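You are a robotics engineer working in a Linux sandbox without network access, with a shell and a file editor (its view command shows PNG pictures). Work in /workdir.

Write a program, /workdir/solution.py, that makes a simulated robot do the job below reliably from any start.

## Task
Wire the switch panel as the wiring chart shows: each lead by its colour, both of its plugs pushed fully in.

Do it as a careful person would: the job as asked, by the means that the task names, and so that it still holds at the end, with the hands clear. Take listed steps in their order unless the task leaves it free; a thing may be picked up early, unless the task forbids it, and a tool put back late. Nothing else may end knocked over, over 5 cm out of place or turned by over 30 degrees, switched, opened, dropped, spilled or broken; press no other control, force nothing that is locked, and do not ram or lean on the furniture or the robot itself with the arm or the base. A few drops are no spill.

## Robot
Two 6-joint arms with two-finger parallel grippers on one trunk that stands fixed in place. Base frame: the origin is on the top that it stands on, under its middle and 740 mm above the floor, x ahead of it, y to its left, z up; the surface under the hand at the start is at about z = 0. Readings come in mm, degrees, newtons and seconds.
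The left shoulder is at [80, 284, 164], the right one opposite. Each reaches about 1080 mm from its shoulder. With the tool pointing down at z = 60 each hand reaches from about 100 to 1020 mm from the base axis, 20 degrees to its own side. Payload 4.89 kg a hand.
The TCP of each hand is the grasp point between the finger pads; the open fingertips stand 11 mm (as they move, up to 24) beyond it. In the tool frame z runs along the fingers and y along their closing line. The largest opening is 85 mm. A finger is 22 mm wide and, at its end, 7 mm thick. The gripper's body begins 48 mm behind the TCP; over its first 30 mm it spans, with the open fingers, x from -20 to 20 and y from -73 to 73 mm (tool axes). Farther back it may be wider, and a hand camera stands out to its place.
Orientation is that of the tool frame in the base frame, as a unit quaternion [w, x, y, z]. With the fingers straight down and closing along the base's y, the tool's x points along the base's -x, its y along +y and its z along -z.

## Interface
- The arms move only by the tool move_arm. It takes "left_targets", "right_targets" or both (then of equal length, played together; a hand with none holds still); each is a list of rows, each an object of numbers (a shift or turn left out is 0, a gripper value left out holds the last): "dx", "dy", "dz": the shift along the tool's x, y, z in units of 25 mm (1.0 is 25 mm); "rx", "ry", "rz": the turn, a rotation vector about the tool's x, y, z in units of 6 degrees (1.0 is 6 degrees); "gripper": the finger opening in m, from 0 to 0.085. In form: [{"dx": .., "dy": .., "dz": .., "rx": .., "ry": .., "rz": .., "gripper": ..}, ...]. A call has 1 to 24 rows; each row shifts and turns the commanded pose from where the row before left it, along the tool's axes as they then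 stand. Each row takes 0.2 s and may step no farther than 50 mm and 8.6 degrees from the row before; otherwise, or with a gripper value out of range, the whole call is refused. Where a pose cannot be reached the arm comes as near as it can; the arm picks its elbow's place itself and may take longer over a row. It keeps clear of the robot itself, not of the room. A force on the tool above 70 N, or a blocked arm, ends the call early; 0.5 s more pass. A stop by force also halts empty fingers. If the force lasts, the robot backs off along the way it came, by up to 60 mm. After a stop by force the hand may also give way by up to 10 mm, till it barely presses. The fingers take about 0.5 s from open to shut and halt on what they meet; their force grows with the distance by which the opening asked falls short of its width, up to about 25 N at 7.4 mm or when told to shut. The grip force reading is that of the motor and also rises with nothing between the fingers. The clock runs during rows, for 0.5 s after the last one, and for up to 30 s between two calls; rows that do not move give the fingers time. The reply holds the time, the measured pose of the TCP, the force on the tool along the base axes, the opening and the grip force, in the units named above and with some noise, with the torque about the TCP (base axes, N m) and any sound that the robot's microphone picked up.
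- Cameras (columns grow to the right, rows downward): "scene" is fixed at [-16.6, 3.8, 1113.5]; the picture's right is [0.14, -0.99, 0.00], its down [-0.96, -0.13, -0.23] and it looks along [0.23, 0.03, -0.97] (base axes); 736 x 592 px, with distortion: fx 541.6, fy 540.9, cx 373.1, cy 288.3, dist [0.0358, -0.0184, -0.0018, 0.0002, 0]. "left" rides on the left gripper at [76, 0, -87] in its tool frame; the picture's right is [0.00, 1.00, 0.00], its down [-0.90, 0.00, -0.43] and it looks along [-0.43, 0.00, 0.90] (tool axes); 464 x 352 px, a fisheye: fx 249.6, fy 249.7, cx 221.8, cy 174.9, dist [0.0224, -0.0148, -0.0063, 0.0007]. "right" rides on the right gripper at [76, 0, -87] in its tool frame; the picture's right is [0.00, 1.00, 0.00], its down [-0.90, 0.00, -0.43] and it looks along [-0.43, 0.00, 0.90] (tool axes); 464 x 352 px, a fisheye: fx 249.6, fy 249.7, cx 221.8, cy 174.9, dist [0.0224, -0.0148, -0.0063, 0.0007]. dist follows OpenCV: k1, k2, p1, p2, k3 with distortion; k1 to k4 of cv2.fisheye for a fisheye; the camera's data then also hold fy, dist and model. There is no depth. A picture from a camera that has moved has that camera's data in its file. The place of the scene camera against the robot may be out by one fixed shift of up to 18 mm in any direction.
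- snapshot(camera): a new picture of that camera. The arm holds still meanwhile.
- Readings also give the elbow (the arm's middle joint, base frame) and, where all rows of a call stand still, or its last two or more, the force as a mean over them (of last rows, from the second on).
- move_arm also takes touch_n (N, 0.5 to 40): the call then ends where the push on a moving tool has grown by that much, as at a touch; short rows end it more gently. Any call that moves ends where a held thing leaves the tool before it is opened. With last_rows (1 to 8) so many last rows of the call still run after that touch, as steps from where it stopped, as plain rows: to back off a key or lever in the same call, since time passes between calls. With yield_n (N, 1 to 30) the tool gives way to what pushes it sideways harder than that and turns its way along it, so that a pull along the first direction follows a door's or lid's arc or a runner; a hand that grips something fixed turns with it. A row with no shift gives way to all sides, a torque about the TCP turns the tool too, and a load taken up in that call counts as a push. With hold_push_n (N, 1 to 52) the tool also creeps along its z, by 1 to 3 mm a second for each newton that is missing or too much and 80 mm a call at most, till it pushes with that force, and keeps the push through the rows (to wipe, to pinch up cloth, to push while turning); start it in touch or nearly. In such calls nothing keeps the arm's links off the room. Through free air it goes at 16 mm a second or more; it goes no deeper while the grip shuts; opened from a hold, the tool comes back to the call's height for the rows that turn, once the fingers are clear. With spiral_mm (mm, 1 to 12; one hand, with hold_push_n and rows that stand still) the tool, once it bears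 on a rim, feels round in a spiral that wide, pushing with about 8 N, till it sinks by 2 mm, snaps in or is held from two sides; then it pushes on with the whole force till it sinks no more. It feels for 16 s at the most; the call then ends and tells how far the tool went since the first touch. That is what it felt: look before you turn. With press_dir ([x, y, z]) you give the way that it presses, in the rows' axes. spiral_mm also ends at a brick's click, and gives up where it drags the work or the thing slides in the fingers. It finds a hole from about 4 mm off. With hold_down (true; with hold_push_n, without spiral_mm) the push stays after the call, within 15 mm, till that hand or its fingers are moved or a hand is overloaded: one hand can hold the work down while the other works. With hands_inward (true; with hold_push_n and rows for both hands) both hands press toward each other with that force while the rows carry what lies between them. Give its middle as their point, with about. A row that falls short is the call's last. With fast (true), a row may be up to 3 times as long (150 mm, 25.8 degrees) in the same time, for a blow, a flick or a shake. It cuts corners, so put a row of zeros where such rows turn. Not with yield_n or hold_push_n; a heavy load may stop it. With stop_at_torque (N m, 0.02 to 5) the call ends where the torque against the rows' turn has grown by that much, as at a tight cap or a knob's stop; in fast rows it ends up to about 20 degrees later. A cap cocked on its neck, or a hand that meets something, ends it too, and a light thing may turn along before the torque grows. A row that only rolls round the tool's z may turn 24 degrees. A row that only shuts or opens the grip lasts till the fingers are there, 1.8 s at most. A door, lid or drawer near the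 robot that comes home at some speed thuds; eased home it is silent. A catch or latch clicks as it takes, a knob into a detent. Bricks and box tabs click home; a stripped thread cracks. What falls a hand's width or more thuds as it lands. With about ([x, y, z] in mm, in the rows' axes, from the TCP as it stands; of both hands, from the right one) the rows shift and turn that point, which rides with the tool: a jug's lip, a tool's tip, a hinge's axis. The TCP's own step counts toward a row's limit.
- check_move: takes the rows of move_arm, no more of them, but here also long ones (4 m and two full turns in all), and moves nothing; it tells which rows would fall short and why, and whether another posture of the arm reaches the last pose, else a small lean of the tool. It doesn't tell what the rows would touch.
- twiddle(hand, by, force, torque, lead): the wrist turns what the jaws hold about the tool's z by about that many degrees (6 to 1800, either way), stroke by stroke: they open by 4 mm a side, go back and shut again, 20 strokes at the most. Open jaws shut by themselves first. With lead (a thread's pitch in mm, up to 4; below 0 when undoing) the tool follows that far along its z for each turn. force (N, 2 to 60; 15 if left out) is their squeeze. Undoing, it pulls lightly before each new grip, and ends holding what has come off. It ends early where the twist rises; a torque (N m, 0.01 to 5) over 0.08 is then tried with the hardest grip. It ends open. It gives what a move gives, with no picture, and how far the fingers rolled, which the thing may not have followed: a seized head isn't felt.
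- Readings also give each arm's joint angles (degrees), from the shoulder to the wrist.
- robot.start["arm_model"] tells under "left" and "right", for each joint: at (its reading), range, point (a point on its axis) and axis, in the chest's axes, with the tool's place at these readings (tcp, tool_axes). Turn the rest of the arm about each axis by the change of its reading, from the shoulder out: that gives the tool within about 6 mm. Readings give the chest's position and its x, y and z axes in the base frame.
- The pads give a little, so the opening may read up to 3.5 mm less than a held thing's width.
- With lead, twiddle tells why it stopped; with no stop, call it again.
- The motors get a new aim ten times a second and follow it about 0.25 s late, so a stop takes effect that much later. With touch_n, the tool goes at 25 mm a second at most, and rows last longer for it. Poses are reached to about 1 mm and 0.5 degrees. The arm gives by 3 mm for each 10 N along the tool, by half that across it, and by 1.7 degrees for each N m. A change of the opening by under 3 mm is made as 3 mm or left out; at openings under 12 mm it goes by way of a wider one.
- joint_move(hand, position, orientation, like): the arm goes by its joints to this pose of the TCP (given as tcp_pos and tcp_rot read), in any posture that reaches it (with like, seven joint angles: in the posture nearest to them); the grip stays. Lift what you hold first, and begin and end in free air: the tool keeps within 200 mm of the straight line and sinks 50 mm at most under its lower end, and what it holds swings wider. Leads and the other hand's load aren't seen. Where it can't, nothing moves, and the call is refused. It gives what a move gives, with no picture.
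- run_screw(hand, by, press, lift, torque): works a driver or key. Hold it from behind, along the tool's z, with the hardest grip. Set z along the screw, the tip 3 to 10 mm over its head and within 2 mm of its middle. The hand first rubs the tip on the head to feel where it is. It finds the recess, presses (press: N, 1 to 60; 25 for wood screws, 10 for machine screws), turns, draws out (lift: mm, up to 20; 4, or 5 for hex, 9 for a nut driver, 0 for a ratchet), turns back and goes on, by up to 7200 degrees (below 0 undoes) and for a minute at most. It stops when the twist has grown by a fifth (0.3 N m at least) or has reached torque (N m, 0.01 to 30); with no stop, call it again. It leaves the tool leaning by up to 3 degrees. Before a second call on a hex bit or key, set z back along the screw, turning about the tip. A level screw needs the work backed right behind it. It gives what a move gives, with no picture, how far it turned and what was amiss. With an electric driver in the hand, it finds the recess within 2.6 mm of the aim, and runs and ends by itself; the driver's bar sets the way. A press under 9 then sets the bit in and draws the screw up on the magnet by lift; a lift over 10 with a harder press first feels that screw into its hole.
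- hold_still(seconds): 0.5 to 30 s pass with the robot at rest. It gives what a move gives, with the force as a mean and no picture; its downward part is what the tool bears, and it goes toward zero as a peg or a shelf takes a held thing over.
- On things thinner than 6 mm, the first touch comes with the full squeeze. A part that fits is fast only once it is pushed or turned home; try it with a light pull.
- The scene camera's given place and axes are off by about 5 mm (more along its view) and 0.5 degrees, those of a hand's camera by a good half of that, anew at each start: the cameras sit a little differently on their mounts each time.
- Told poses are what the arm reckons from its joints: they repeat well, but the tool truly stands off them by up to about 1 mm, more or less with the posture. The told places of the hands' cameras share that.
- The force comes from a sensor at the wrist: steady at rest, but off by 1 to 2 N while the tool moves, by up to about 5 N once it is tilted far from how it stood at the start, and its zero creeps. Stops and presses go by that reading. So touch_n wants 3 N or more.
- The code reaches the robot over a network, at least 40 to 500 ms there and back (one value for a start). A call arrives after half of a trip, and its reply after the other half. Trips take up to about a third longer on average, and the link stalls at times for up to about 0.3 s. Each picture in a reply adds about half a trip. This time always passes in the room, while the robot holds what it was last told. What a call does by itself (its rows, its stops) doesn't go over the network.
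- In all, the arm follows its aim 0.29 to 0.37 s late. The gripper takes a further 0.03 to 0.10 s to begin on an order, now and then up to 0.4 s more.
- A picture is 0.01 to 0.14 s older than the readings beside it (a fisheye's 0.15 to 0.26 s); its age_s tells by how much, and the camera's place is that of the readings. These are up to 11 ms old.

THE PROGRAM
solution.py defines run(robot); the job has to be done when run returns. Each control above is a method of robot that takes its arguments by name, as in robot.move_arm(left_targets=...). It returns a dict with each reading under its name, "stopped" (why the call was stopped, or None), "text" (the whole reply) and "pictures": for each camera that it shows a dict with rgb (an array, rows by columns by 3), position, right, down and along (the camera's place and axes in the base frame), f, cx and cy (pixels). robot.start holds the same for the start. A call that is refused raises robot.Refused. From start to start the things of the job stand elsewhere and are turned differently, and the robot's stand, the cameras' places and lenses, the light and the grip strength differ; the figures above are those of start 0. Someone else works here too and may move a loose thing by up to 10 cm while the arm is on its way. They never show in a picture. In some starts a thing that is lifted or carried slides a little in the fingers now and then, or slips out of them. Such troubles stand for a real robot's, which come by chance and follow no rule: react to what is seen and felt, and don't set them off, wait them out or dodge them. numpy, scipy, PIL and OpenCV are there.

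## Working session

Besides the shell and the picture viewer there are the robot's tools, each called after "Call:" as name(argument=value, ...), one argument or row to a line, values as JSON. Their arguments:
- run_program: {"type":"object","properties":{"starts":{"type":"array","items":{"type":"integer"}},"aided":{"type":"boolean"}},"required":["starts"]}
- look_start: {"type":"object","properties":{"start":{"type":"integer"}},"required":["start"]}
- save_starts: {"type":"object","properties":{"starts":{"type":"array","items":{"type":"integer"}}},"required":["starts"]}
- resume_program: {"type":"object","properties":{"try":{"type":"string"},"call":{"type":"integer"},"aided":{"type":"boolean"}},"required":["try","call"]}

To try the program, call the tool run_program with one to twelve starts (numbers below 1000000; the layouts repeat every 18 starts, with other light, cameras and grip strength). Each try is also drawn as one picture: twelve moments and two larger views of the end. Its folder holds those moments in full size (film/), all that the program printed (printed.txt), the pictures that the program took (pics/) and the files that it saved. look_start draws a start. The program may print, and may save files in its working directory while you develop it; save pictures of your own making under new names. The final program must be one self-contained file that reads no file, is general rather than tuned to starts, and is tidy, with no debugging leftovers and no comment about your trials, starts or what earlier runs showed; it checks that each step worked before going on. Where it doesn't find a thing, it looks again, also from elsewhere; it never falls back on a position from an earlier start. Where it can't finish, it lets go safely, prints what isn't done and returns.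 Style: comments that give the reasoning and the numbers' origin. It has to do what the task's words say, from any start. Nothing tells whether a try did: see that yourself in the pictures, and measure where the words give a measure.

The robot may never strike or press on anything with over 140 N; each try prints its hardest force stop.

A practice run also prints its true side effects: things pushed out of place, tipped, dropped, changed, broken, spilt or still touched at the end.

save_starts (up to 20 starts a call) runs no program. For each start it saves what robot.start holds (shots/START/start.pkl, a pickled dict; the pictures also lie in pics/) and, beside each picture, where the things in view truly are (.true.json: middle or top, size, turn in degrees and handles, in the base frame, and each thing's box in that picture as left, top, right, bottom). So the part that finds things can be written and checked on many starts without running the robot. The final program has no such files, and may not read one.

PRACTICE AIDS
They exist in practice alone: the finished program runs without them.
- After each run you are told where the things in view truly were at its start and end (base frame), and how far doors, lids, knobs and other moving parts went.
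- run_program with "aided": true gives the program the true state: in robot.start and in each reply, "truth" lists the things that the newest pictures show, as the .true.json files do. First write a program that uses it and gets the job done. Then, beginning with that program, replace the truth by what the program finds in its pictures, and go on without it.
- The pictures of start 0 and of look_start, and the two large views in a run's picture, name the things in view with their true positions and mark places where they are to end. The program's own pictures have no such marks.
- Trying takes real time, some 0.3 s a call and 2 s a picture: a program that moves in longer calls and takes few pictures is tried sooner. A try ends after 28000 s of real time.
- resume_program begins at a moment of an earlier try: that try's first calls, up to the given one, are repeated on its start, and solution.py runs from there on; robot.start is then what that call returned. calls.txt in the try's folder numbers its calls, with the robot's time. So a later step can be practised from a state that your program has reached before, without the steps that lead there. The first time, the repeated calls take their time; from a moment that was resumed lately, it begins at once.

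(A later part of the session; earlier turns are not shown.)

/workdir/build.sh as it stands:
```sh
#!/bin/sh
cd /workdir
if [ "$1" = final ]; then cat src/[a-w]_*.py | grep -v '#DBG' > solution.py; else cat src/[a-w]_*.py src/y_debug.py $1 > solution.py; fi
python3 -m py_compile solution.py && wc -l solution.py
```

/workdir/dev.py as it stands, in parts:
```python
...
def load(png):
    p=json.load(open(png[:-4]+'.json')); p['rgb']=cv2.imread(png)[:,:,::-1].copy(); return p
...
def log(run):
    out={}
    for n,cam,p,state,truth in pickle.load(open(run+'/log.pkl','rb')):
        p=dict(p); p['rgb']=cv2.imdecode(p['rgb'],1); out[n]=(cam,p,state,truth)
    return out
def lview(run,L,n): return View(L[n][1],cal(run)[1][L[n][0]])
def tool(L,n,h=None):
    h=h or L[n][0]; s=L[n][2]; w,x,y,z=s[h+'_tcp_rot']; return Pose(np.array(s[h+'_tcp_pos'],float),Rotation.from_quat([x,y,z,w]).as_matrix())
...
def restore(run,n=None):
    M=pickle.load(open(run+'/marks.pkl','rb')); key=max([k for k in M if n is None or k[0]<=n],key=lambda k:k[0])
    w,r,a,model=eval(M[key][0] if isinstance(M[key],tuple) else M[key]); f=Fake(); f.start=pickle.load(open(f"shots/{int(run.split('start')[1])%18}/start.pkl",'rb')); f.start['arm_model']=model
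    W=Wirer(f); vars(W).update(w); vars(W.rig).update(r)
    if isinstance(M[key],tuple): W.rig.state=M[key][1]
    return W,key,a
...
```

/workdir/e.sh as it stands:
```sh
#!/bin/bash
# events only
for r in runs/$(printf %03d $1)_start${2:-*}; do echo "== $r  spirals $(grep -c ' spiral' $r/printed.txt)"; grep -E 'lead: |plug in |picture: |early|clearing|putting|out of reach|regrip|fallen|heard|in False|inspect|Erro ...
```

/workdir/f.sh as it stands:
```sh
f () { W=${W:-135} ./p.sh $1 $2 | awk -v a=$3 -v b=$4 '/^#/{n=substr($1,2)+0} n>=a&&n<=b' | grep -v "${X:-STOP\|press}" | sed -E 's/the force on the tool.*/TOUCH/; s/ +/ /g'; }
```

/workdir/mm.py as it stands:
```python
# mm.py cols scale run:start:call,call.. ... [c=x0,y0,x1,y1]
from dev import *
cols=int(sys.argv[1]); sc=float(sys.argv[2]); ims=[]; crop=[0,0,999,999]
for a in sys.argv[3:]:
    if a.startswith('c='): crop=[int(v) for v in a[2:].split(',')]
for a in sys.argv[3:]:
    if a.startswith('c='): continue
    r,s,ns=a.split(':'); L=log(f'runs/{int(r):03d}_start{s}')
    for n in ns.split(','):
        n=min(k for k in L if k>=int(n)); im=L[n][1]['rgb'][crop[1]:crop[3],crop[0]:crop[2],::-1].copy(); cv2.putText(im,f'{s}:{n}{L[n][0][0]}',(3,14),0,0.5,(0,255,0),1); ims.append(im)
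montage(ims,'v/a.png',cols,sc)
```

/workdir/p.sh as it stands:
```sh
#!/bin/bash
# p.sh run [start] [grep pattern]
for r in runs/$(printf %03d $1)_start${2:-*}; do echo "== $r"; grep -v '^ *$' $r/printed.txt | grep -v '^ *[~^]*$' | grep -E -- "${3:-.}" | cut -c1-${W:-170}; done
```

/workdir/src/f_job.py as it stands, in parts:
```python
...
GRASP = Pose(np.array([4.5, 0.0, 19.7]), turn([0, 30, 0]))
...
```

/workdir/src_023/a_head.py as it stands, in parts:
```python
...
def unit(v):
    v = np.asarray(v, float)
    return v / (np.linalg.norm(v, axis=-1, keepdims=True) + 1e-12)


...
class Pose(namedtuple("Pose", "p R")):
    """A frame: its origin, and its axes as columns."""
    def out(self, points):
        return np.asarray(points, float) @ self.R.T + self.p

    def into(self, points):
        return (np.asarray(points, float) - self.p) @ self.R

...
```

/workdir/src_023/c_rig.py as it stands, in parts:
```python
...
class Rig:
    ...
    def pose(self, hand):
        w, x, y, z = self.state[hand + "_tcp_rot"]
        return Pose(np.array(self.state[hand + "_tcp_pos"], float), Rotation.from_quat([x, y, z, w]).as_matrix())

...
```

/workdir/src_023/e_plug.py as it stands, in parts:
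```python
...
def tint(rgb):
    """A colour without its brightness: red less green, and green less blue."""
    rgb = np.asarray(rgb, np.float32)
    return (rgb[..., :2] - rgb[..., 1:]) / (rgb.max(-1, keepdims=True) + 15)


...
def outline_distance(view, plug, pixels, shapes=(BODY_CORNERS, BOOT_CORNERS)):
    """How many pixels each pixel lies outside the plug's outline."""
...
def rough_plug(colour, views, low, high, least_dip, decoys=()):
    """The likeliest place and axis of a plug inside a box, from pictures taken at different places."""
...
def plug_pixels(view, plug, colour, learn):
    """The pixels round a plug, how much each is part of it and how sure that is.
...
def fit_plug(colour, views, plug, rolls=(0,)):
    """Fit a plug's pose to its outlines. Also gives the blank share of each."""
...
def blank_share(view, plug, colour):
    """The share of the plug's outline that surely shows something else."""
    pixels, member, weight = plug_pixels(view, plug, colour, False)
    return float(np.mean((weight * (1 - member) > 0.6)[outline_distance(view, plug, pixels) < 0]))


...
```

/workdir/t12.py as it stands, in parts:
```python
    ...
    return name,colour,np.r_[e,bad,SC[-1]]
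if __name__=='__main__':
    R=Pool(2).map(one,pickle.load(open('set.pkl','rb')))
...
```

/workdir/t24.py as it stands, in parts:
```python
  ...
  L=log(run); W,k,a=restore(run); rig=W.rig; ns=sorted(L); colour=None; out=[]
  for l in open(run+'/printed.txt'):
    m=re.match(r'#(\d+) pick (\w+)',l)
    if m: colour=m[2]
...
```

```bash
cd /workdir; sed -i 's/10 \* min(10, rig.route_clearance(route(end)))/4 * min(30, rig.route_clearance(route(end)))/' src/f_job.py; ./build.sh; rm -rf src_023; cp -r src src_023
```

```text
1537 solution.py
```

Call:
run_program(
  starts=[26,27,28,30,31,34,35,19,21,22],
  aided=true,
)

```text
start 26: the program ran to its end; ended at 937 s after 504 calls; force stops 0; side effects: none; picture: runs/024_start26/film.png
truly, at the start (base frame, mm): brown lead middle [150.0, 216.0, 3.0]; brown plug middle [108.0, 141.0, 6.0], turned -101.0 degrees; brown plug middle [151.0, 130.0, 6.0], turned -109.0 degrees; red lead middle [195.0, -341.0, 3.0]; red plug middle [204.0, -255.0, 6.0], turned -111.0 degrees; red plug middle [245.0, -271.0, 6.0], turned -109.0 degrees; blue lead middle [296.0, 257.0, 3.0]; blue plug middle [286.0, 172.0, 6.0], turned -80.0 degrees; blue plug middle [329.0, 178.0, 6.0], turned -85.0 degrees; orange lead middle [305.0, -359.0, 3.0]; orange plug middle [285.0, -276.0, 6.0], turned -97.0 degrees; orange plug middle [329.0, -277.0, 6.0], turned -93.0 degrees; yellow lead middle [486.0, 243.0, 3.0]; yellow plug middle [467.0, 160.0, 6.0], turned -90.0 degrees; yellow plug middle [511.0, 161.0, 6.0], turned -94.0 degrees; purple lead middle [427.0, -326.0, 3.0]
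truly, at the end (base frame, mm): brown lead middle [320.0, 37.0, 97.0]; brown plug middle [303.0, 82.0, 41.0], turned 71.0 degrees; brown plug middle [263.0, 31.0, 41.0], turned -139.0 degrees; red lead middle [304.0, -50.0, 57.0]; red plug middle [263.0, -7.0, 41.0], turned 11.0 degrees; red plug middle [341.0, -11.0, 41.0], turned 179.0 degrees; blue lead middle [308.0, -5.0, 77.0]; blue plug middle [341.0, -87.0, 41.0], turned -45.0 degrees; blue plug middle [341.0, 82.0, 41.0], turned 90.0 degrees; orange lead middle [287.0, -20.0, 80.0]; orange plug middle [341.0, -49.0, 41.0], turned -175.0 degrees; orange plug middle [263.0, -67.0, 41.0], turned 7.0 degrees; yellow lead middle [262.0, -149.0, 101.0]; yellow plug middle [313.0, -144.0, 41.0], turned -64.0 degrees; yellow plug middle [263.0, -105.0, 41.0], turned 161.0 degrees; purple lead middle [368.0, -59.0, 92.0]

start 27: the program ran to its end; ended at 1433 s after 634 calls; force stops 0; side effects: none; picture: runs/024_start27/film.png
truly, at the start (base frame, mm): brown lead middle [258.0, 299.0, 3.0]; brown plug middle [190.0, 247.0, 6.0], turned -127.0 degrees; brown plug middle [225.0, 220.0, 6.0], turned -129.0 degrees; red lead middle [233.0, -337.0, 3.0]; red plug middle [174.0, -275.0, 6.0], turned -61.0 degrees; red plug middle [212.0, -254.0, 6.0], turned -59.0 degrees; blue lead middle [308.0, 300.0, 6.0]; blue plug middle [275.0, 218.0, 6.0], turned -100.0 degrees; blue plug middle [319.0, 218.0, 6.0], turned 72.0 degrees; orange lead middle [336.0, -396.0, 3.0]; orange plug middle [283.0, -328.0, 6.0], turned -73.0 degrees; orange plug middle [324.0, -311.0, 6.0], turned -69.0 degrees; yellow lead middle [366.0, 277.0, 4.0]; yellow plug middle [381.0, 192.0, 6.0], turned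 -25.0 degrees; yellow plug middle [420.0, 211.0, 6.0], turned -21.0 degrees; purple lead middle [463.0, -395.0, 3.0]
truly, at the end (base frame, mm): brown lead middle [254.0, 87.0, 72.0]; brown plug middle [263.0, 31.0, 41.0], turned -139.0 degrees; brown plug middle [303.0, 82.0, 41.0], turned 71.0 degrees; red lead middle [303.0, -52.0, 59.0]; red plug middle [263.0, -7.0, 41.0], turned -32.0 degrees; red plug middle [341.0, -11.0, 41.0], turned 178.0 degrees; blue lead middle [309.0, -4.0, 65.0]; blue plug middle [341.0, -87.0, 41.0], turned -46.0 degrees; blue plug middle [341.0, 82.0, 41.0], turned 90.0 degrees; orange lead middle [288.0, -18.0, 65.0]; orange plug middle [341.0, -49.0, 41.0], turned -174.0 degrees; orange plug middle [263.0, -67.0, 41.0], turned 6.0 degrees; yellow lead middle [330.0, 247.0, 6.0]; yellow plug middle [389.0, 195.0, 7.0], turned 127.0 degrees; yellow plug middle [404.0, 216.0, 7.0], turned -10.0 degrees; purple lead middle [369.0, -58.0, 91.0]

start 28: the program ran to its end; ended at 1032 s after 532 calls; force stops 0; side effects: none; picture: runs/024_start28/film.png
truly, at the start (base frame, mm): brown lead middle [175.0, 260.0, 3.0]; brown plug middle [132.0, 185.0, 6.0], turned -102.0 degrees; red lead middle [267.0, -385.0, 3.0]; red plug middle [201.0, -334.0, 6.0], turned -50.0 degrees; red plug middle [233.0, -304.0, 6.0], turned -53.0 degrees; blue lead middle [332.0, 243.0, 3.0]; blue plug middle [285.0, 172.0, 6.0], turned -107.0 degrees; blue plug middle [326.0, 157.0, 6.0], turned -112.0 degrees; orange lead middle [335.0, -389.0, 3.0]; orange plug middle [303.0, -308.0, 6.0], turned -107.0 degrees; orange plug middle [347.0, -305.0, 6.0], turned -93.0 degrees; yellow lead middle [454.0, 236.0,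 3.0]; yellow plug middle [445.0, 151.0, 6.0], turned -83.0 degrees; yellow plug middle [488.0, 157.0, 6.0], turned -87.0 degrees; purple lead middle [431.0, -401.0, 3.0]; purple plug middle [386.0, -328.0, 6.0], turned -78.0 degrees
truly, at the end (base frame, mm): brown lead middle [313.0, -23.0, 76.0]; brown plug middle [303.0, 32.0, 41.0], turned -19.0 degrees; brown plug middle [263.0, -19.0, 41.0], turned -154.0 degrees; red lead middle [300.0, -102.0, 73.0]; red plug middle [263.0, -57.0, 41.0], turned -3.0 degrees; red plug middle [341.0, -61.0, 41.0], turned 179.0 degrees; blue lead middle [367.0, -51.0, 82.0]; blue plug middle [341.0, 32.0, 41.0], turned 90.0 degrees; blue plug middle [341.0, -137.0, 41.0], turned -47.0 degrees; orange lead middle [291.0, -66.0, 81.0]; orange plug middle [341.0, -99.0, 41.0], turned -175.0 degrees; orange plug middle [263.0, -117.0, 41.0], turned 6.0 degrees; yellow lead middle [314.0, -137.0, 82.0]; yellow plug middle [263.0, -155.0, 41.0], turned 161.0 degrees; yellow plug middle [313.0, -194.0, 41.0], turned -64.0 degrees; purple lead middle [370.0, -109.0, 90.0]

start 30: the program ran to its end; ended at 1006 s after 507 calls; force stops 0; side effects: none; picture: runs/024_start30/film.png
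truly, at the start (base frame, mm): brown lead middle [143.0, 267.0, 3.0]; brown plug middle [108.0, 189.0, 6.0], turned -96.0 degrees; brown plug middle [152.0, 182.0, 6.0], turned -104.0 degrees; red lead middle [145.0, -262.0, 3.0]; red plug middle [149.0, -176.0, 6.0], turned -108.0 degrees; red plug middle [191.0, -189.0, 6.0], turned -106.0 degrees; blue lead middle [299.0, 380.0, 3.0]; blue plug middle [261.0, 303.0, 6.0], turned -99.0 degrees; blue plug middle [305.0, 295.0, 6.0], turned -104.0 degrees; orange lead middle [264.0, -216.0, 3.0]; orange plug middle [235.0, -135.0, 6.0], turned -91.0 degrees; orange plug middle [279.0, -131.0, 6.0], turned -87.0 degrees; yellow lead middle [435.0, 414.0, 3.0]; yellow plug middle [401.0, 336.0, 6.0], turned -100.0 degrees; yellow plug middle [445.0, 329.0, 6.0], turned -105.0 degrees; purple lead middle [458.0, -291.0, 3.0]
truly, at the end (base frame, mm): brown lead middle [322.0, 134.0, 85.0]; brown plug middle [303.0, 182.0, 41.0], turned 71.0 degrees; brown plug middle [263.0, 131.0, 41.0], turned -154.0 degrees; red lead middle [309.0, 131.0, 63.0]; red plug middle [341.0, 89.0, 41.0], turned 178.0 degrees; red plug middle [263.0, 93.0, 41.0], turned 1.0 degrees; blue lead middle [308.0, 96.0, 79.0]; blue plug middle [341.0, 13.0, 41.0], turned -45.0 degrees; blue plug middle [341.0, 182.0, 41.0], turned 90.0 degrees; orange lead middle [289.0, 82.0, 78.0]; orange plug middle [341.0, 51.0, 41.0], turned -175.0 degrees; orange plug middle [263.0, 33.0, 41.0], turned -8.0 degrees; yellow lead middle [307.0, 11.0, 99.0]; yellow plug middle [263.0, -5.0, 41.0], turned 161.0 degrees; yellow plug middle [313.0, -44.0, 41.0], turned -64.0 degrees; purple lead middle [371.0, 41.0, 87.0]

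start 31: the program ran to its end; ended at 1030 s after 504 calls; force stops 0; side effects: none; picture: runs/024_start31/film.png
truly, at the start (base frame, mm): red lead middle [270.0, -350.0, 4.0]; red plug middle [217.0, -278.0, 6.0], turned -61.0 degrees; red plug middle [259.0, -268.0, 6.0], turned -65.0 degrees; blue lead middle [354.0, 288.0, 3.0]; blue plug middle [290.0, 231.0, 6.0], turned -123.0 degrees; blue plug middle [326.0, 207.0, 6.0], turned -161.0 degrees; orange lead middle [324.0, -341.0, 4.0]; orange plug middle [308.0, -258.0, 6.0], turned -99.0 degrees; orange plug middle [351.0, -259.0, 6.0], turned 173.0 degrees; yellow lead middle [414.0, 341.0, 4.0]; yellow plug middle [387.0, 260.0, 6.0], turned -93.0 degrees; yellow plug middle [431.0, 257.0, 6.0], turned -68.0 degrees; purple lead middle [398.0, -386.0, 3.0]; purple plug middle [408.0, -301.0, 6.0], turned -117.0 degrees; purple plug middle [449.0, -318.0, 6.0], turned -114.0 degrees; wiring chart middle [609.0, -49.0, 133.0], turned -86.0 degrees
truly, at the end (base frame, mm): brown lead middle [253.0, 87.0, 82.0]; brown plug middle [263.0, 31.0, 41.0], turned -138.0 degrees; brown plug middle [303.0, 82.0, 41.0], turned 71.0 degrees; red lead middle [306.0, 31.0, 77.0]; red plug middle [341.0, -11.0, 41.0], turned 177.0 degrees; red plug middle [263.0, -7.0, 41.0], turned 14.0 degrees; blue lead middle [367.0, -1.0, 84.0]; blue plug middle [341.0, 82.0, 41.0], turned 91.0 degrees; blue plug middle [341.0, -87.0, 41.0], turned -46.0 degrees; orange lead middle [291.0, -17.0, 83.0]; orange plug middle [341.0, -49.0, 41.0], turned -175.0 degrees; orange plug middle [263.0, -67.0, 41.0], turned 7.0 degrees; yellow lead middle [309.0, -88.0, 97.0]; yellow plug middle [263.0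, -105.0, 41.0], turned 161.0 degrees; yellow plug middle [313.0, -144.0, 41.0], turned -64.0 degrees; purple lead middle [315.0, -58.0, 88.0]

start 34: the program ran to its end; ended at 971 s after 502 calls; force stops 0; side effects: none; picture: runs/024_start34/film.png
truly, at the start (base frame, mm): brown lead middle [108.0, 251.0, 3.0]; brown plug middle [76.0, 171.0, 6.0], turned -94.0 degrees; brown plug middle [120.0, 166.0, 6.0], turned -102.0 degrees; red lead middle [205.0, -361.0, 3.0]; red plug middle [149.0, -297.0, 6.0], turned -64.0 degrees; red plug middle [188.0, -277.0, 6.0], turned -62.0 degrees; blue lead middle [262.0, 281.0, 3.0]; blue plug middle [260.0, 196.0, 6.0], turned -74.0 degrees; blue plug middle [303.0, 206.0, 6.0], turned -79.0 degrees; orange lead middle [279.0, -336.0, 3.0]; orange plug middle [255.0, -254.0, 6.0], turned -94.0 degrees; orange plug middle [299.0, -253.0, 6.0], turned -90.0 degrees; yellow lead middle [388.0, 295.0, 3.0]; yellow plug middle [398.0, 210.0, 6.0], turned -69.0 degrees; yellow plug middle [439.0, 226.0, 6.0], turned -74.0 degrees; purple lead middle [428.0, -395.0, 3.0]
truly, at the end (base frame, mm): brown lead middle [320.0, 35.0, 94.0]; brown plug middle [303.0, 81.0, 41.0], turned 71.0 degrees; brown plug middle [263.0, 31.0, 41.0], turned -139.0 degrees; red lead middle [304.0, -53.0, 63.0]; red plug middle [263.0, -7.0, 41.0], turned -33.0 degrees; red plug middle [341.0, -11.0, 41.0], turned 178.0 degrees; blue lead middle [309.0, -5.0, 71.0]; blue plug middle [341.0, -87.0, 41.0], turned -46.0 degrees; blue plug middle [341.0, 82.0, 41.0], turned 90.0 degrees; orange lead middle [288.0, -17.0, 66.0]; orange plug middle [341.0, -49.0, 41.0], turned -175.0 degrees; orange plug middle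 [263.0, -67.0, 41.0], turned 6.0 degrees; yellow lead middle [262.0, -148.0, 102.0]; yellow plug middle [313.0, -144.0, 41.0], turned -64.0 degrees; yellow plug middle [263.0, -105.0, 41.0], turned 161.0 degrees; purple lead middle [314.0, -59.0, 76.0]

start 35: the program ran to its end; ended at 1337 s after 652 calls; force stops 0; side effects: none; picture: runs/024_start35/film.png
truly, at the start (base frame, mm): brown lead middle [238.0, 278.0, 3.0]; brown plug middle [177.0, 221.0, 6.0], turned -128.0 degrees; brown plug middle [212.0, 195.0, 6.0], turned -132.0 degrees; red lead middle [93.0, -225.0, 3.0]; red plug middle [118.0, -143.0, 6.0], turned -90.0 degrees; blue lead middle [301.0, 328.0, 3.0]; blue plug middle [271.0, 248.0, 6.0], turned -93.0 degrees; blue plug middle [314.0, 243.0, 6.0], turned -99.0 degrees; orange lead middle [302.0, -374.0, 3.0]; orange plug middle [306.0, -288.0, 6.0], turned -113.0 degrees; orange plug middle [348.0, -302.0, 6.0], turned -110.0 degrees; yellow lead middle [405.0, 321.0, 3.0]; yellow plug middle [418.0, 236.0, 6.0], turned -67.0 degrees; yellow plug middle [458.0, 254.0, 6.0], turned -72.0 degrees; purple lead middle [407.0, -358.0, 3.0]; purple plug middle [393.0, -273.0, 6.0], turned -101.0 degrees
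truly, at the end (base frame, mm): brown lead middle [258.0, 80.0, 104.0]; brown plug middle [263.0, 31.0, 41.0], turned -153.0 degrees; brown plug middle [303.0, 82.0, 41.0], turned 71.0 degrees; red lead middle [298.0, 31.0, 63.0]; red plug middle [341.0, -11.0, 41.0], turned 177.0 degrees; red plug middle [263.0, -7.0, 41.0], turned 13.0 degrees; blue lead middle [308.0, -5.0, 77.0]; blue plug middle [341.0, -87.0, 41.0], turned -45.0 degrees; blue plug middle [341.0, 82.0, 41.0], turned 90.0 degrees; orange lead middle [290.0, -17.0, 77.0]; orange plug middle [341.0, -49.0, 41.0], turned -175.0 degrees; orange plug middle [263.0, -67.0, 41.0], turned 7.0 degrees; yellow lead middle [301.0, -90.0, 92.0]; yellow plug middle [313.0, -144.0, 41.0], turned 11.0 degrees; yellow plug middle [263.0, -105.0, 41.0], turned -3.0 degrees; purple lead middle [313.0, -58.0, 82.0]

start 19: the program ran to its end; ended at 1034 s after 511 calls; force stops 0; side effects: none; picture: runs/024_start19/film.png
truly, at the start (base frame, mm): brown lead middle [144.0, 189.0, 3.0]; brown plug middle [119.0, 107.0, 6.0], turned -89.0 degrees; brown plug middle [163.0, 106.0, 6.0], turned -97.0 degrees; red lead middle [168.0, -315.0, 3.0]; red plug middle [149.0, -232.0, 6.0], turned -92.0 degrees; red plug middle [193.0, -233.0, 6.0], turned -90.0 degrees; blue lead middle [313.0, 312.0, 3.0]; blue plug middle [308.0, 226.0, 6.0], turned -76.0 degrees; blue plug middle [351.0, 235.0, 6.0], turned -81.0 degrees; orange lead middle [276.0, -364.0, 3.0]; orange plug middle [230.0, -292.0, 6.0], turned -78.0 degrees; orange plug middle [272.0, -279.0, 6.0], turned -74.0 degrees; yellow lead middle [383.0, 254.0, 3.0]; yellow plug middle [359.0, 171.0, 6.0], turned -98.0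 degrees; yellow plug middle [403.0, 170.0, 6.0], turned -97.0 degrees; purple lead middle [464.0, -377.0, 3.0]
truly, at the end (base frame, mm): brown lead middle [316.0, 39.0, 103.0]; brown plug middle [303.0, 82.0, 41.0], turned 71.0 degrees; brown plug middle [263.0, 31.0, 41.0], turned -139.0 degrees; red lead middle [311.0, 30.0, 68.0]; red plug middle [341.0, -11.0, 41.0], turned 177.0 degrees; red plug middle [263.0, -7.0, 41.0], turned -30.0 degrees; blue lead middle [367.0, -2.0, 82.0]; blue plug middle [341.0, 82.0, 41.0], turned 90.0 degrees; blue plug middle [341.0, -87.0, 41.0], turned -46.0 degrees; orange lead middle [318.0, -97.0, 80.0]; orange plug middle [263.0, -67.0, 41.0], turned 4.0 degrees; orange plug middle [341.0, -49.0, 41.0], turned -174.0 degrees; yellow lead middle [308.0, -90.0, 100.0]; yellow plug middle [263.0, -105.0, 41.0], turned 161.0 degrees; yellow plug middle [313.0, -144.0, 41.0], turned -64.0 degrees; purple lead middle [369.0, -59.0, 90.0]

start 21: the program ran to its end; ended at 942 s after 502 calls; force stops 0; side effects: none; picture: runs/024_start21/film.png
truly, at the start (base frame, mm): brown lead middle [211.0, 297.0, 4.0]; brown plug middle [146.0, 240.0, 6.0], turned -73.0 degrees; brown plug middle [183.0, 216.0, 6.0], turned -74.0 degrees; red lead middle [123.0, -196.0, 3.0]; red plug middle [80.0, -122.0, 6.0], turned -75.0 degrees; red plug middle [122.0, -110.0, 6.0], turned -73.0 degrees; blue lead middle [243.0, 332.0, 3.0]; blue plug middle [255.0, 248.0, 6.0], turned -67.0 degrees; blue plug middle [296.0, 265.0, 6.0], turned -68.0 degrees; orange lead middle [260.0, -304.0, 3.0]; orange plug middle [222.0, -227.0, 6.0], turned -84.0 degrees; orange plug middle [265.0, -218.0, 6.0], turned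 -80.0 degrees; yellow lead middle [444.0, 307.0, 3.0]; yellow plug middle [457.0, 222.0, 6.0], turned -68.0 degrees; yellow plug middle [497.0, 239.0, 6.0], turned -73.0 degrees; purple lead middle [402.0, -327.0, 3.0]
truly, at the end (base frame, mm): brown lead middle [285.0, 101.0, 66.0]; brown plug middle [263.0, 81.0, 41.0], turned 101.0 degrees; brown plug middle [303.0, 132.0, 41.0], turned 161.0 degrees; red lead middle [310.0, 80.0, 63.0]; red plug middle [341.0, 39.0, 41.0], turned 177.0 degrees; red plug middle [263.0, 43.0, 41.0], turned 0.0 degrees; blue lead middle [308.0, 46.0, 80.0]; blue plug middle [341.0, -37.0, 41.0], turned -45.0 degrees; blue plug middle [341.0, 132.0, 41.0], turned 90.0 degrees; orange lead middle [294.0, 35.0, 79.0]; orange plug middle [341.0, 1.0, 41.0], turned -175.0 degrees; orange plug middle [263.0, -17.0, 41.0], turned 22.0 degrees; yellow lead middle [310.0, -38.0, 93.0]; yellow plug middle [263.0, -55.0, 41.0], turned 146.0 degrees; yellow plug middle [313.0, -94.0, 41.0], turned -64.0 degrees; purple lead middle [314.0, -8.0, 85.0]

start 22: the program ran to its end; ended at 957 s after 508 calls; force stops 0; side effects: none; picture: runs/024_start22/film.png
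truly, at the start (base frame, mm): brown lead middle [144.0, 199.0, 3.0]; brown plug middle [120.0, 116.0, 6.0], turned -88.0 degrees; brown plug middle [164.0, 115.0, 6.0], turned -96.0 degrees; red lead middle [230.0, -316.0, 3.0]; red plug middle [219.0, -231.0, 6.0], turned -98.0 degrees; red plug middle [263.0, -237.0, 6.0], turned -96.0 degrees; blue lead middle [303.0, 311.0, 3.0]; blue plug middle [287.0, 227.0, 6.0], turned -84.0 degrees; blue plug middle [330.0, 230.0, 6.0], turned -89.0 degrees; orange lead middle [343.0, -314.0, 3.0]; orange plug middle [310.0, -234.0, 6.0], turned -88.0 degrees; orange plug middle [354.0, -228.0, 6.0], turned -84.0 degrees; yellow lead middle [405.0, 259.0, 3.0]; yellow plug middle [412.0, 174.0, 6.0], turned -72.0 degrees; yellow plug middle [453.0, 188.0, 6.0], turned -76.0 degrees; purple lead middle [427.0, -349.0, 3.0]
truly, at the end (base frame, mm): brown lead middle [315.0, 38.0, 104.0]; brown plug middle [303.0, 82.0, 41.0], turned 71.0 degrees; brown plug middle [263.0, 31.0, 41.0], turned -139.0 degrees; red lead middle [303.0, -53.0, 65.0]; red plug middle [263.0, -7.0, 41.0], turned -32.0 degrees; red plug middle [341.0, -11.0, 41.0], turned 178.0 degrees; blue lead middle [309.0, -5.0, 74.0]; blue plug middle [341.0, -87.0, 41.0], turned -45.0 degrees; blue plug middle [341.0, 82.0, 41.0], turned 90.0 degrees; orange lead middle [304.0, -95.0, 78.0]; orange plug middle [263.0, -67.0, 41.0], turned 5.0 degrees; orange plug middle [341.0, -49.0, 41.0], turned -172.0 degrees; yellow lead middle [261.0, -149.0, 101.0]; yellow plug middle [313.0, -144.0, 41.0], turned -64.0 degrees; yellow plug middle [263.0, -105.0, 41.0], turned 161.0 degrees; purple lead middle [369.0, -59.0, 91.0]
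```

```bash
cd /workdir; ./e.sh 24
```

```text
== runs/024_start19  spirals 0
#510 inspect (2.50 1.00 -1.50 2.50 3.25 3.25 1.25 2.50 2.75 2.25 2.25 3.25)
All six leads are wired.
== runs/024_start21  spirals 0
#501 inspect (4.00 1.25 0.25 4.00 2.75 1.25 2.75 2.50 4.00 3.50 2.75 3.00)
All six leads are wired.
== runs/024_start22  spirals 0
#507 inspect (2.50 0.25 -1.25 2.75 3.00 1.00 0.75 2.75 3.00 2.25 1.75 2.75)
All six leads are wired.
== runs/024_start26  spirals 1
#503 inspect (3.75 -0.75 -0.50 2.00 3.75 0.00 0.25 1.75 3.75 3.25 2.00 1.75)
All six leads are wired.
== runs/024_start27  spirals 1
2 blue lead: the plug was not caught by its faces
12 yellow lead: something lies under the fingers
#633 inspect (3.25 -1.25 -1.75 1.75 4.00 -0.75 -0.25 3.25 2.75 2.00)
Not done: the yellow lead is not wired
== runs/024_start28  spirals 1
#471 heard: thud
yellow lead: row 12 (left hand): the held thing left the tool
#531 inspect (2.25 0.50 -2.00 2.75 4.00 1.75 -0.50 2.50 3.75 1.75 2.25 2.50)
All six leads are wired.
== runs/024_start30  spirals 3
#506 inspect (2.50 1.00 2.25 1.25 3.00 2.75 -0.25 3.00 2.00 1.75 0.25 3.25)
All six leads are wired.
== runs/024_start31  spirals 0
#503 inspect (1.00 2.50 -0.50 2.75 4.00 0.25 1.75 2.00 2.75 2.50 2.50 2.25)
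All six leads are wired.
== runs/024_start34  spirals 1
purple lead: row 9 (right hand): the held thing left the tool
#501 inspect (3.00 -0.25 -0.50 2.50 3.75 -0.75 0.00 2.00 3.75 2.25 2.00 2.00)
All six leads are wired.
== runs/024_start35  spirals 3
yellow lead: a plug slipped out of the fingers
yellow lead: the plug was not caught by its faces
#496 left hand out of reach, approached as far as the arm can: row 3 (row 3: the arm would meet the other arm; short by 7.0 mm and
yellow lead: the left hand fell short
2 yellow lead: the plug was not caught by its faces
#651 inspect (2.00 2.00 1.75 2.50 3.00 2.00 3.00 2.25 2.25 2.50 1.25 2.75)
All six leads are wired.
```

```bash
cd /workdir; . ./f.sh; ./p.sh 24 27 'pick yellow|search' | cut -c1-150; X=press f 24 27 470 490 | tail -8;  X=press f 24 34 255 310 | grep -v fit; python3 - <<'E'
from dev import *
L=log('runs/024_start27'); print([n for n in L if 470<n<540])
E
```

```text
== runs/024_start27
#23 search (red 0.98/0.08/0.00 0.98/0.08/0.00 ora 0.95/0.07/0.00 0.94/0.12/0.02 blu 0.97/0.14/0.00 0.95/0.10/0.00 pur 0.96/0.15/0.00 0.97/0.24/0.00 br
#493 pick yellow ((-6.87 left [399.0 216.7 6.0] (180 0 0) 66.00)) ((0.85 0.11) (0.82 0.08))
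#503 pick yellow ((-13.44 left [384.5 198.6 6.0] (0 0 0) 66.00)) ((0.83 0.12) (0.80 0.11))
#513 pick yellow ((-9.39 left [384.9 198.8 6.0] (0 0 0) 66.00)) ((0.82 0.12) (0.80 0.11))
#523 pick yellow ((-11.11 left [384.9 198.8 6.0] (0 20 0) 66.00)) ((0.82 0.12) (0.80 0.12))
#533 pick yellow ((-5.03 left [384.6 198.9 6.0] (0 0 0) 66.00)) ((0.81 0.12) (0.79 0.10))
#543 pick yellow ((-6.42 left [384.6 198.9 6.0] (0 0 0) 66.00)) ((0.83 0.12) (0.79 0.11))
#556 pick yellow ((-12.22 left [385.2 198.1 6.0] (0 0 0) 66.00)) ((0.83 0.11) (0.80 0.11))
#566 pick yellow ((-11.25 left [385.2 198.1 6.0] (0 0 0) 66.00)) ((0.82 0.12) (0.78 0.12))
#576 pick yellow ((-10.78 left [398.5 216.9 6.0] (180 0 0) 66.00)) ((0.79 0.13) (0.79 0.10))
#586 pick yellow ((-12.55 left [384.3 198.7 6.0] (0 0 0) 66.00)) ((0.83 0.12) (0.79 0.12))
#596 pick yellow ((-4.86 left [398.9 216.4 6.0] (180 0 0) 66.00)) ((0.81 0.11) (0.80 0.11))
#606 pick yellow ((1.62 left [385.2 198.1 6.0] (0 0 0) 66.00)) ((0.82 0.11) (0.81 0.12))
#470 plug_in left MAINS L 71.17 TRUE d=[0.1 0.0 -2.8] tilt 0 yaw 71.0
#472 start [0.8 -0.3 9.2] [2.2 0.3 6.3]
#477 in True TRUE d=[0.83 0.17 0.00] tilt 0 yaw 71.0
#478 plug_in right SWITCH 1 -138.83 TRUE d=[-0.90 -0.26 0.00] tilt 1 yaw -139.0
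#480 start [1.2 0.7 9.4] [1.2 2.7 5.5]
#485 in True TRUE d=[0.63 0.33 0.00] tilt 0 yaw -139.0
#260 pick purple ((26.39 right [460.4 -319.5 6.0] (0 0 0) 66.00)) ((0.97 0.00) (0.97 0.00))
#266 width 12.00
#267 station (38.67 [400.0 -320.5 140.0])
#279 catch left ([10.0 -2.5 2.5] [0.10 -0.03 -0.99])
#287 width 12.00 [4.8 -0.1 20.4] 
#287 hand_over (72.60)
#288 STOP stopped in row 9 (right hand): the held thing left the tool; the commanded pose is now the measured one
purple lead: stopped in row 9 (right hand): the held thing left the tool; the commanded pose is now the measured one
#289 station (37.83 [400.0 -320.5 140.0])
#300 catch right ([7.5 22.5 -7.5] [-0.09 0.19 -0.98])
#308 width 12.00 [5.0 0.1 19.4] 
#308 carry 24.50 (BOARD M2 MOTOR B) (46.72 -88.28) 30 37.91
[477, 478, 485, 490, 491, 493, 496, 503, 506, 513, 516, 523, 526, 533, 536]
```

```bash
cd /workdir; python3 mm.py 3 0.9 24:27:493,496,506; . ./f.sh; X=press f 24 27 493 512 | head -12; python3 - <<'E'
from dev import *
L=log('runs/024_start27')
for n in (23,493,503,606): print(n,[{k:v for k,v in t.items() if k in('centre','tilt','top_z')} for t in L[n][3] if 'yellow' in t['name']])
E
```

```text
#493 pick yellow ((-6.87 left [399.0 216.7 6.0] (180 0 0) 66.00)) ((0.85 0.11) (0.82 0.08))
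#498 STOP stopped in row 6 (left hand): TOUCH
yellow lead: something lies under the fingers
#503 pick yellow ((-13.44 left [384.5 198.6 6.0] (0 0 0) 66.00)) ((0.83 0.12) (0.80 0.11))
#508 STOP stopped in row 7 (left hand): TOUCH
yellow lead: something lies under the fingers
23 [{'centre': [366.0, 277.0, 4.0], 'top_z': 6.0}, {'centre': [381.0, 192.0, 6.0], 'tilt': 90}, {'centre': [420.0, 211.0, 6.0], 'tilt': 90}]
493 [{'centre': [328.0, 246.0, 6.0], 'top_z': 10.0}, {'centre': [388.0, 195.0, 6.0], 'tilt': 87}, {'centre': [403.0, 216.0, 7.0], 'tilt': 94}]
503 [{'centre': [328.0, 246.0, 5.0], 'top_z': 10.0}, {'centre': [388.0, 195.0, 6.0], 'tilt': 88}, {'centre': [403.0, 216.0, 7.0], 'tilt': 95}]
606 [{'centre': [329.0, 247.0, 5.0], 'top_z': 10.0}, {'centre': [389.0, 196.0, 6.0], 'tilt': 88}, {'centre': [403.0, 216.0, 7.0], 'tilt': 95}]
```

View /workdir/v/a.png

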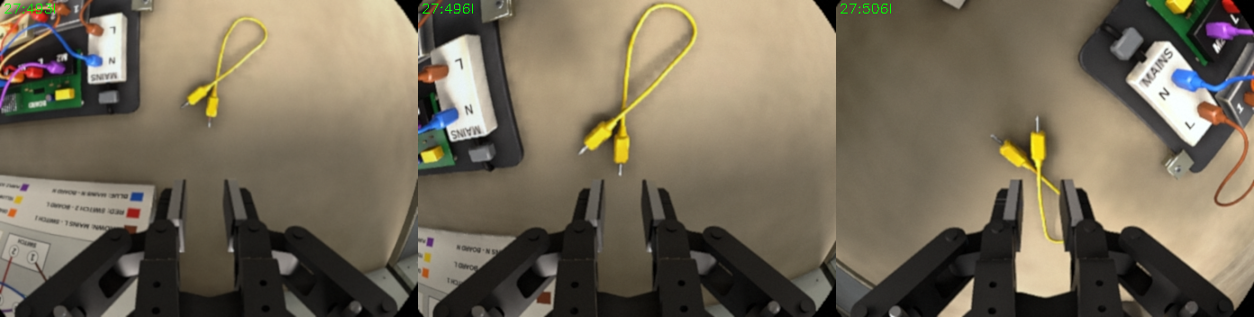

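```bash
cd /workdir; . ./f.sh; W=150 X=press f 24 35 440 625 | awk '/ fit /{last=$0; next} {if (last!="" && ($0 ~ /width|lead:/)) print last; last=""; print}' | cut -c1-140; W=150 f 24 27 180 262 | awk '/ fit /{last=$0; next} {if (last!="" && ($0 ~ /width|lead:/)) print last; last=""; print}' | cut -c1-140 | tail -12
```

```text
#443 fit [8.7 2.1 4.8] [0.03 0.07 -1.00] 14.85 [0.10 0.05 0.07 0.08 0.13] TRUE d=[0.31 0.42 0.20] tilt 4 yaw -74.0
#446 width 12.00 [4.7 -0.0 19.7] TRUE d=[0.31 0.42 -0.80] tilt 4 yaw -75.0
#446 hand_over (71.83)
yellow lead: a plug slipped out of the fingers
#448 hand_over (71.83)
#461 catch left None
#468 catch left ([5.0 -40.0 65.0] [0.06 0.09 -0.99])
#473 fit [4.9 -38.2 67.5] [-0.03 0.03 -1.00] 35.20 [0.00 0.00 0.01 0.03 0.11] TRUE d=[11.1 -19.3 4.5] tilt 2 yaw 32.0
yellow lead: the plug was not caught by its faces
#476 station (46.29 [440.0 224.4 140.0])
#485 catch left None
#492 catch left ([5.0 -37.5 65.0] [0.03 -0.10 -0.99])
#496 left hand out of reach, approached as far as the arm can: row 3 (row 3: the arm would meet the other arm; short by 7.0 mm and 3.0 degre
yellow lead: the left hand fell short
#497 station (73.67 [440.0 224.4 140.0])
#507 pick yellow ((30.67 left [305.2 272.2 6.0] (0 0 0) 66.00)) ((0.98 0.00) (0.95 0.00))
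#513 width 12.00
#514 station (44.68 [440.0 224.4 140.0])
#526 catch right ([-10.0 7.5 27.5] [0.06 0.09 -0.99])
#531 fit [-9.8 7.6 27.5] [0.01 0.05 -1.00] 39.46 [0.09 0.07 0.06 0.06 0.17] TRUE d=[-5.2 7.9 -4.5] tilt 2 yaw -159.0
yellow lead: the plug was not caught by its faces
#534 station (51.63 [480.0 224.4 140.0])
#543 catch right ([-15.0 7.5 25.0] [0.06 0.09 -0.99])
#548 fit [-15.8 6.0 28.2] [-0.01 0.06 -1.00] 39.11 [0.10 0.08 0.05 0.07 0.19] TRUE d=[6.8 3.5 -3.2] tilt 3 yaw -133.0
yellow lead: the plug was not caught by its faces
#551 station (83.85 [440.0 259.4 140.0])
#561 pick yellow ((31.64 left [397.5 257.5 6.0] (0 -20 0) 66.00)) ((0.98 0.00) (0.84 0.00))
#567 width 12.50
#568 station (55.33 [440.0 259.4 140.0])
#580 catch right ([-7.5 -12.5 22.5] [-0.36 -0.18 -0.91])
#585 fit [-7.4 -11.6 21.1] [-0.33 -0.10 -0.94] 62.40 [0.05 0.11 0.06 0.05 0.13] TRUE d=[-0.30 0.24 -0.18] tilt 20 yaw 63.0
#588 width 12.00 [5.0 -0.1 19.7] TRUE d=[-0.3 0.2 -1.2] tilt 20 yaw 61.0
#588 hand_over (69.59)
#601 catch left ([0.0 -10.0 15.0] [-0.09 0.19 -0.98])
#606 fit [-0.6 -10.2 15.3] [-0.09 0.17 -0.98] 36.93 [0.00 0.00 0.02 0.03 0.02] TRUE d=[-1.3 0.6 -0.3] tilt 10 yaw -47.0
#609 width 12.00 [4.2 -0.7 19.7] TRUE d=[1.7 -2.4 0.7] tilt 10 yaw -53.0
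#609 carry 30.10 (CUT-OUT 2 MOTOR A) (176.32 -78.68) 30 20.32
#615 plug_in left CUT-OUT 2 176.32 TRUE d=[1.4 0.6 1.1] tilt 1 yaw -4.0
#617 start [-0.6 0.5 13.0] [-0.5 3.7 14.9]
#618 STOP stopped in row 3 (left hand): it sank and bears again, or is held from two sides; the commanded pose is now th
#618 spiral [-2.0 1.9 0.9] [-0.20 -0.70 0.80]
#623 in True TRUE d=[-0.71 0.98 0.00] tilt 1 yaw -4.0
#624 plug_in right MOTOR A -78.68 TRUE d=[0.8 -0.2 -1.1] tilt 0 yaw 11.0
#210 fit [4.2 12.6 -21.2] [0.02 0.07 -1.00] 7.20 [0.14 0.15 0.12 0.13 0.13] TRUE d=[-1.2 -0.6 0.2] tilt 2 yaw -80.0
#213 width 12.10 [4.3 0.4 19.5] TRUE d=[0.78 -0.64 0.20] tilt 2 yaw -83.0
#213 hand_over (71.91)
#226 catch left ([-10.0 -10.0 -2.5] [-0.14 0.28 -0.95])
#231 fit [-10.7 -13.3 -3.1] [-0.16 0.30 -0.94] 36.85 [0.05 0.13 0.04 0.10 0.28] TRUE d=[0.8 -2.0 -0.9] tilt 16 yaw 120.0
blue lead: the plug was not caught by its faces
#234 station (42.57 [440.0 295.0 140.0])
#243 catch left ([-10.0 -15.0 -5.0] [-0.17 0.12 -0.98])
#248 fit [-10.0 -17.1 -4.0] [-0.18 0.27 -0.95] 15.92 [0.05 0.17 0.01 0.05 0.24] TRUE d=[0.1 -0.1 -1.1] tilt 16 yaw 120.0
blue lead: the plug was not caught by its faces
#251 station (65.69 [440.0 260.0 140.0])
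#261 pick blue ((26.68 left [443.8 230.0 6.0] (0 0 0) 66.00)) ((0.98 0.00) (0.89 0.01))
```

```bash
cd /workdir; python3 mm.py 6 1.0 24:27:222,224,226,229,231,248 24:35:464,468,473,522,526,531 c=110,90,340,352; python3 - <<'E'
from dev import *
L=log('runs/024_start35')
for n in (446,468,526,529,531,543,548): print(n,[t['centre'] if 'plug' in t['name'] else (t['corners'][2],t['top_z']) for t in L[n][3] if 'yellow' in t['name']],L[n][2]['left_tcp_pos'],L[n][2]['right_tcp_pos'],L[n][2]['left_gripper_width'],L[n][2]['right_gripper_width'])
W,k,a=restore('runs/024_start35',448); print(k,W.widths)
E
```

```text
446 [([440.0, 295.0, 397.0], 397.0), [449.0, 262.0, 143.0], [440.0, 316.0, 397.0]] [439.8, 315.3, 418.0] [449.5, 254.5, 163.8] 12.0 12.0
468 [([440.0, 231.0, 329.0], 365.0), [442.0, 196.0, 238.0], [444.0, 222.0, 206.0]] [452.3, 304.1, 211.8] [440.0, 216.0, 376.7] 60.0 1.9
526 [([440.0, 261.0, 396.0], 396.0), [440.0, 282.0, 396.0], [431.0, 232.0, 166.0]] [440.1, 280.4, 417.3] [416.4, 184.3, 211.9] 12.0 60.0
529 [([440.0, 261.0, 396.0], 396.0), [440.0, 282.0, 396.0], [431.0, 232.0, 166.0]] [440.1, 280.5, 417.3] [447.2, 208.9, 219.7] 12.0 40.1
531 [([440.0, 261.0, 396.0], 396.0), [440.0, 282.0, 396.0], [425.0, 240.0, 162.0]] [440.1, 280.5, 417.3] [434.4, 227.0, 186.5] 12.0 40.1
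543 [([480.0, 260.0, 398.0], 398.0), [480.0, 281.0, 397.0], [465.0, 231.0, 167.0]] [480.0, 279.5, 418.8] [457.1, 184.3, 211.3] 12.0 60.0
548 [([480.0, 260.0, 398.0], 398.0), [480.0, 281.0, 397.0], [471.0, 234.0, 164.0]] [480.0, 279.6, 418.8] [459.9, 226.3, 186.7] 12.0 40.1
(448, 'hand_over') {'right': 1.9, 'left': 12.0}
```

View /workdir/v/a.png

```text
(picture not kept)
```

```bash
cd /workdir; cat > t25.py <<'E'
# last close look of each catch: data for the "has it moved" test
from dev import *
import re
from multiprocessing import Pool
def one(run):
  L=log(run); ns=sorted(L); out=[]; k=0
  for l in open(run+'/printed.txt'):
    m=re.match(r'#(\d+) pick (\w+)',l)
    if m: colour=m[2]
    if ' catch ' in l: k=0
    m=re.match(r'#(\d+)   fit ',l)
    if not m: continue
    k+=1
    if k!=3: continue
    n=int(m[1]); i=ns.index(n)+1; V=[lview(run,L,k) for k in ns[i-5:i]]
    def tr(n):
        T=[t for t in L[n][3] if t['name']==colour+' plug' and t['centre'][2]<220]; return np.array(T[0]['centre']) if T else np.full(3,np.nan)
    p0=tool(L,n).out(GRASP.p)
    try:
        p=rough_plug(colour,V[:3],p0-15,p0+15,24); p,b=fit_plug(colour,V[:3],p,(0,30,60)); p,b4=fit_plug(colour,V[:4],p); p,b5=fit_plug(colour,V,p)
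    except Exception as e: continue
    out.append((run,ns[i-5:i],colour,tuple(p),np.linalg.norm(tr(n)-tr(ns[i-2])),b5))
  return out
if __name__=='__main__':
  pickle.dump(sum(Pool(2).map(one,sorted(glob.glob('runs/02[34]_*')),1),[]),open('close.pkl','wb'))
E
time python3 t25.py; cat > t26.py <<'E'
from dev import *
from multiprocessing import Pool
from functools import lru_cache
LL=lru_cache(2)(log)
def one(c):
    run,ns,colour,p,mv,b=c; p=Pose(*p); V=[lview(run,LL(run),n) for n in ns]
    def mis(v):
        px,m,w=plug_pixels(v,p,colour,True); d=outline_distance(v,p,px); return (1-m)[d<0].mean()
    q,_=fit_plug(colour,V[-1:],p); d=V[-1].pose.into(q.p)-V[-1].pose.into(p.p); s=unit(V[-1].pose.into(p.p))
    M=np.array([mis(v) for v in V])
    return mv,b[-1]-np.median(b),M[-1],M[-1]-np.median(M),d@s,np.linalg.norm(d-(d@s)*s),ns[-1],int(run.split('start')[1])
if __name__=='__main__':
    R=np.array(Pool(2).map(one,pickle.load(open('close.pkl','rb')))); np.save('/tmp/R.npy',R)
    bad=R[:,0]>6; print(len(R)); print(R[bad]); print(np.nanpercentile(R[~bad],[0,50,95,99,100],axis=0)[:,:6]); print(R[~bad&(R[:,1]>.075)])
E
time python3 t26.py
```

```text
180
[[ 17.03   0.19   0.11   0.01  27.84   3.25 384.    11.  ]
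 [ 12.41   0.12   0.1    0.    21.73   2.73 404.    11.  ]
 [ 10.05   0.12   0.1    0.01  24.08   2.99 493.    11.  ]
 [ 17.97   0.41   0.15   0.11 -35.69  10.72 128.     6.  ]
 [ 23.85   0.1    0.1    0.06  16.63  12.71 473.    35.  ]
 [ 10.77   0.1    0.09   0.04  21.01   0.96 531.    35.  ]
 [  7.35   0.11   0.07   0.03  10.98   0.72 548.    35.  ]]
[[ 0.   -0.03  0.02 -0.03 -1.06  0.06]
 [ 0.    0.02  0.06  0.    9.95  0.57]
 [ 0.    0.06  0.09  0.02 16.5   1.27]
 [ 3.03  0.1   0.1   0.04 35.43  1.95]
 [ 5.2   0.19  0.11  0.05 37.78  3.18]]
[[  4.     0.18   0.09   0.04  16.1    3.18 231.    27.  ]
 [  2.24   0.19   0.08   0.02   6.5    2.22 248.    27.  ]]
real	4m14.399s
user	8m22.951s
sys	0m0.901s

real	1m2.363s
user	2m3.051s
sys	0m0.614s
```

```bash
cd /workdir; cat > t27.py <<'E'
from dev import *
from functools import lru_cache
from collections import defaultdict
LL=lru_cache(2)(log); D=defaultdict(list); X=[]
for run,ns,colour,p,mv,b in pickle.load(open('close.pkl','rb')):
    p=Pose(*p); V=[lview(run,LL(run),n) for n in ns]; b=np.array([blank_share(v,p,colour) for v in V]); X.append((mv,b[-1]-np.median(b),b[:3].mean()))
    if mv>5: continue
    for n,v in zip(ns,V):
        px,m,w=plug_pixels(v,p,colour,False); k=(outline_distance(v,p,px)<-2.5); bad=k&(w*(1-m)>.6)
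        if bad.sum()>.12*k.sum():
            rgb=v.rgb[px[bad,1].astype(int),px[bad,0].astype(int)]; D[colour].append('%s:%d %.2f %s %s'%(run.split('start')[1],n,bad.sum()/k.sum(),np.median(tint(rgb),0),np.median(rgb,0).astype(int)))
for c in D: print(c,len(D[c]),*D[c][:6],sep='\n  ')
X=np.array(X); bad=X[:,0]>6; print(X[bad,1],np.sort(X[~bad,1])[-5:],np.sort(X[:,2])[-5:])
E
python3 t27.py
```

```text
blue
  2
  27:231 0.17 [0.02 0.02] [109 108 109]
  27:248 0.14 [0.03 0.02] [90 87 84]
[0.19 0.12 0.12 0.41 0.1  0.1  0.11] [0.07 0.07 0.07 0.18 0.19] [0.19 0.19 0.2  0.21 0.21]
```

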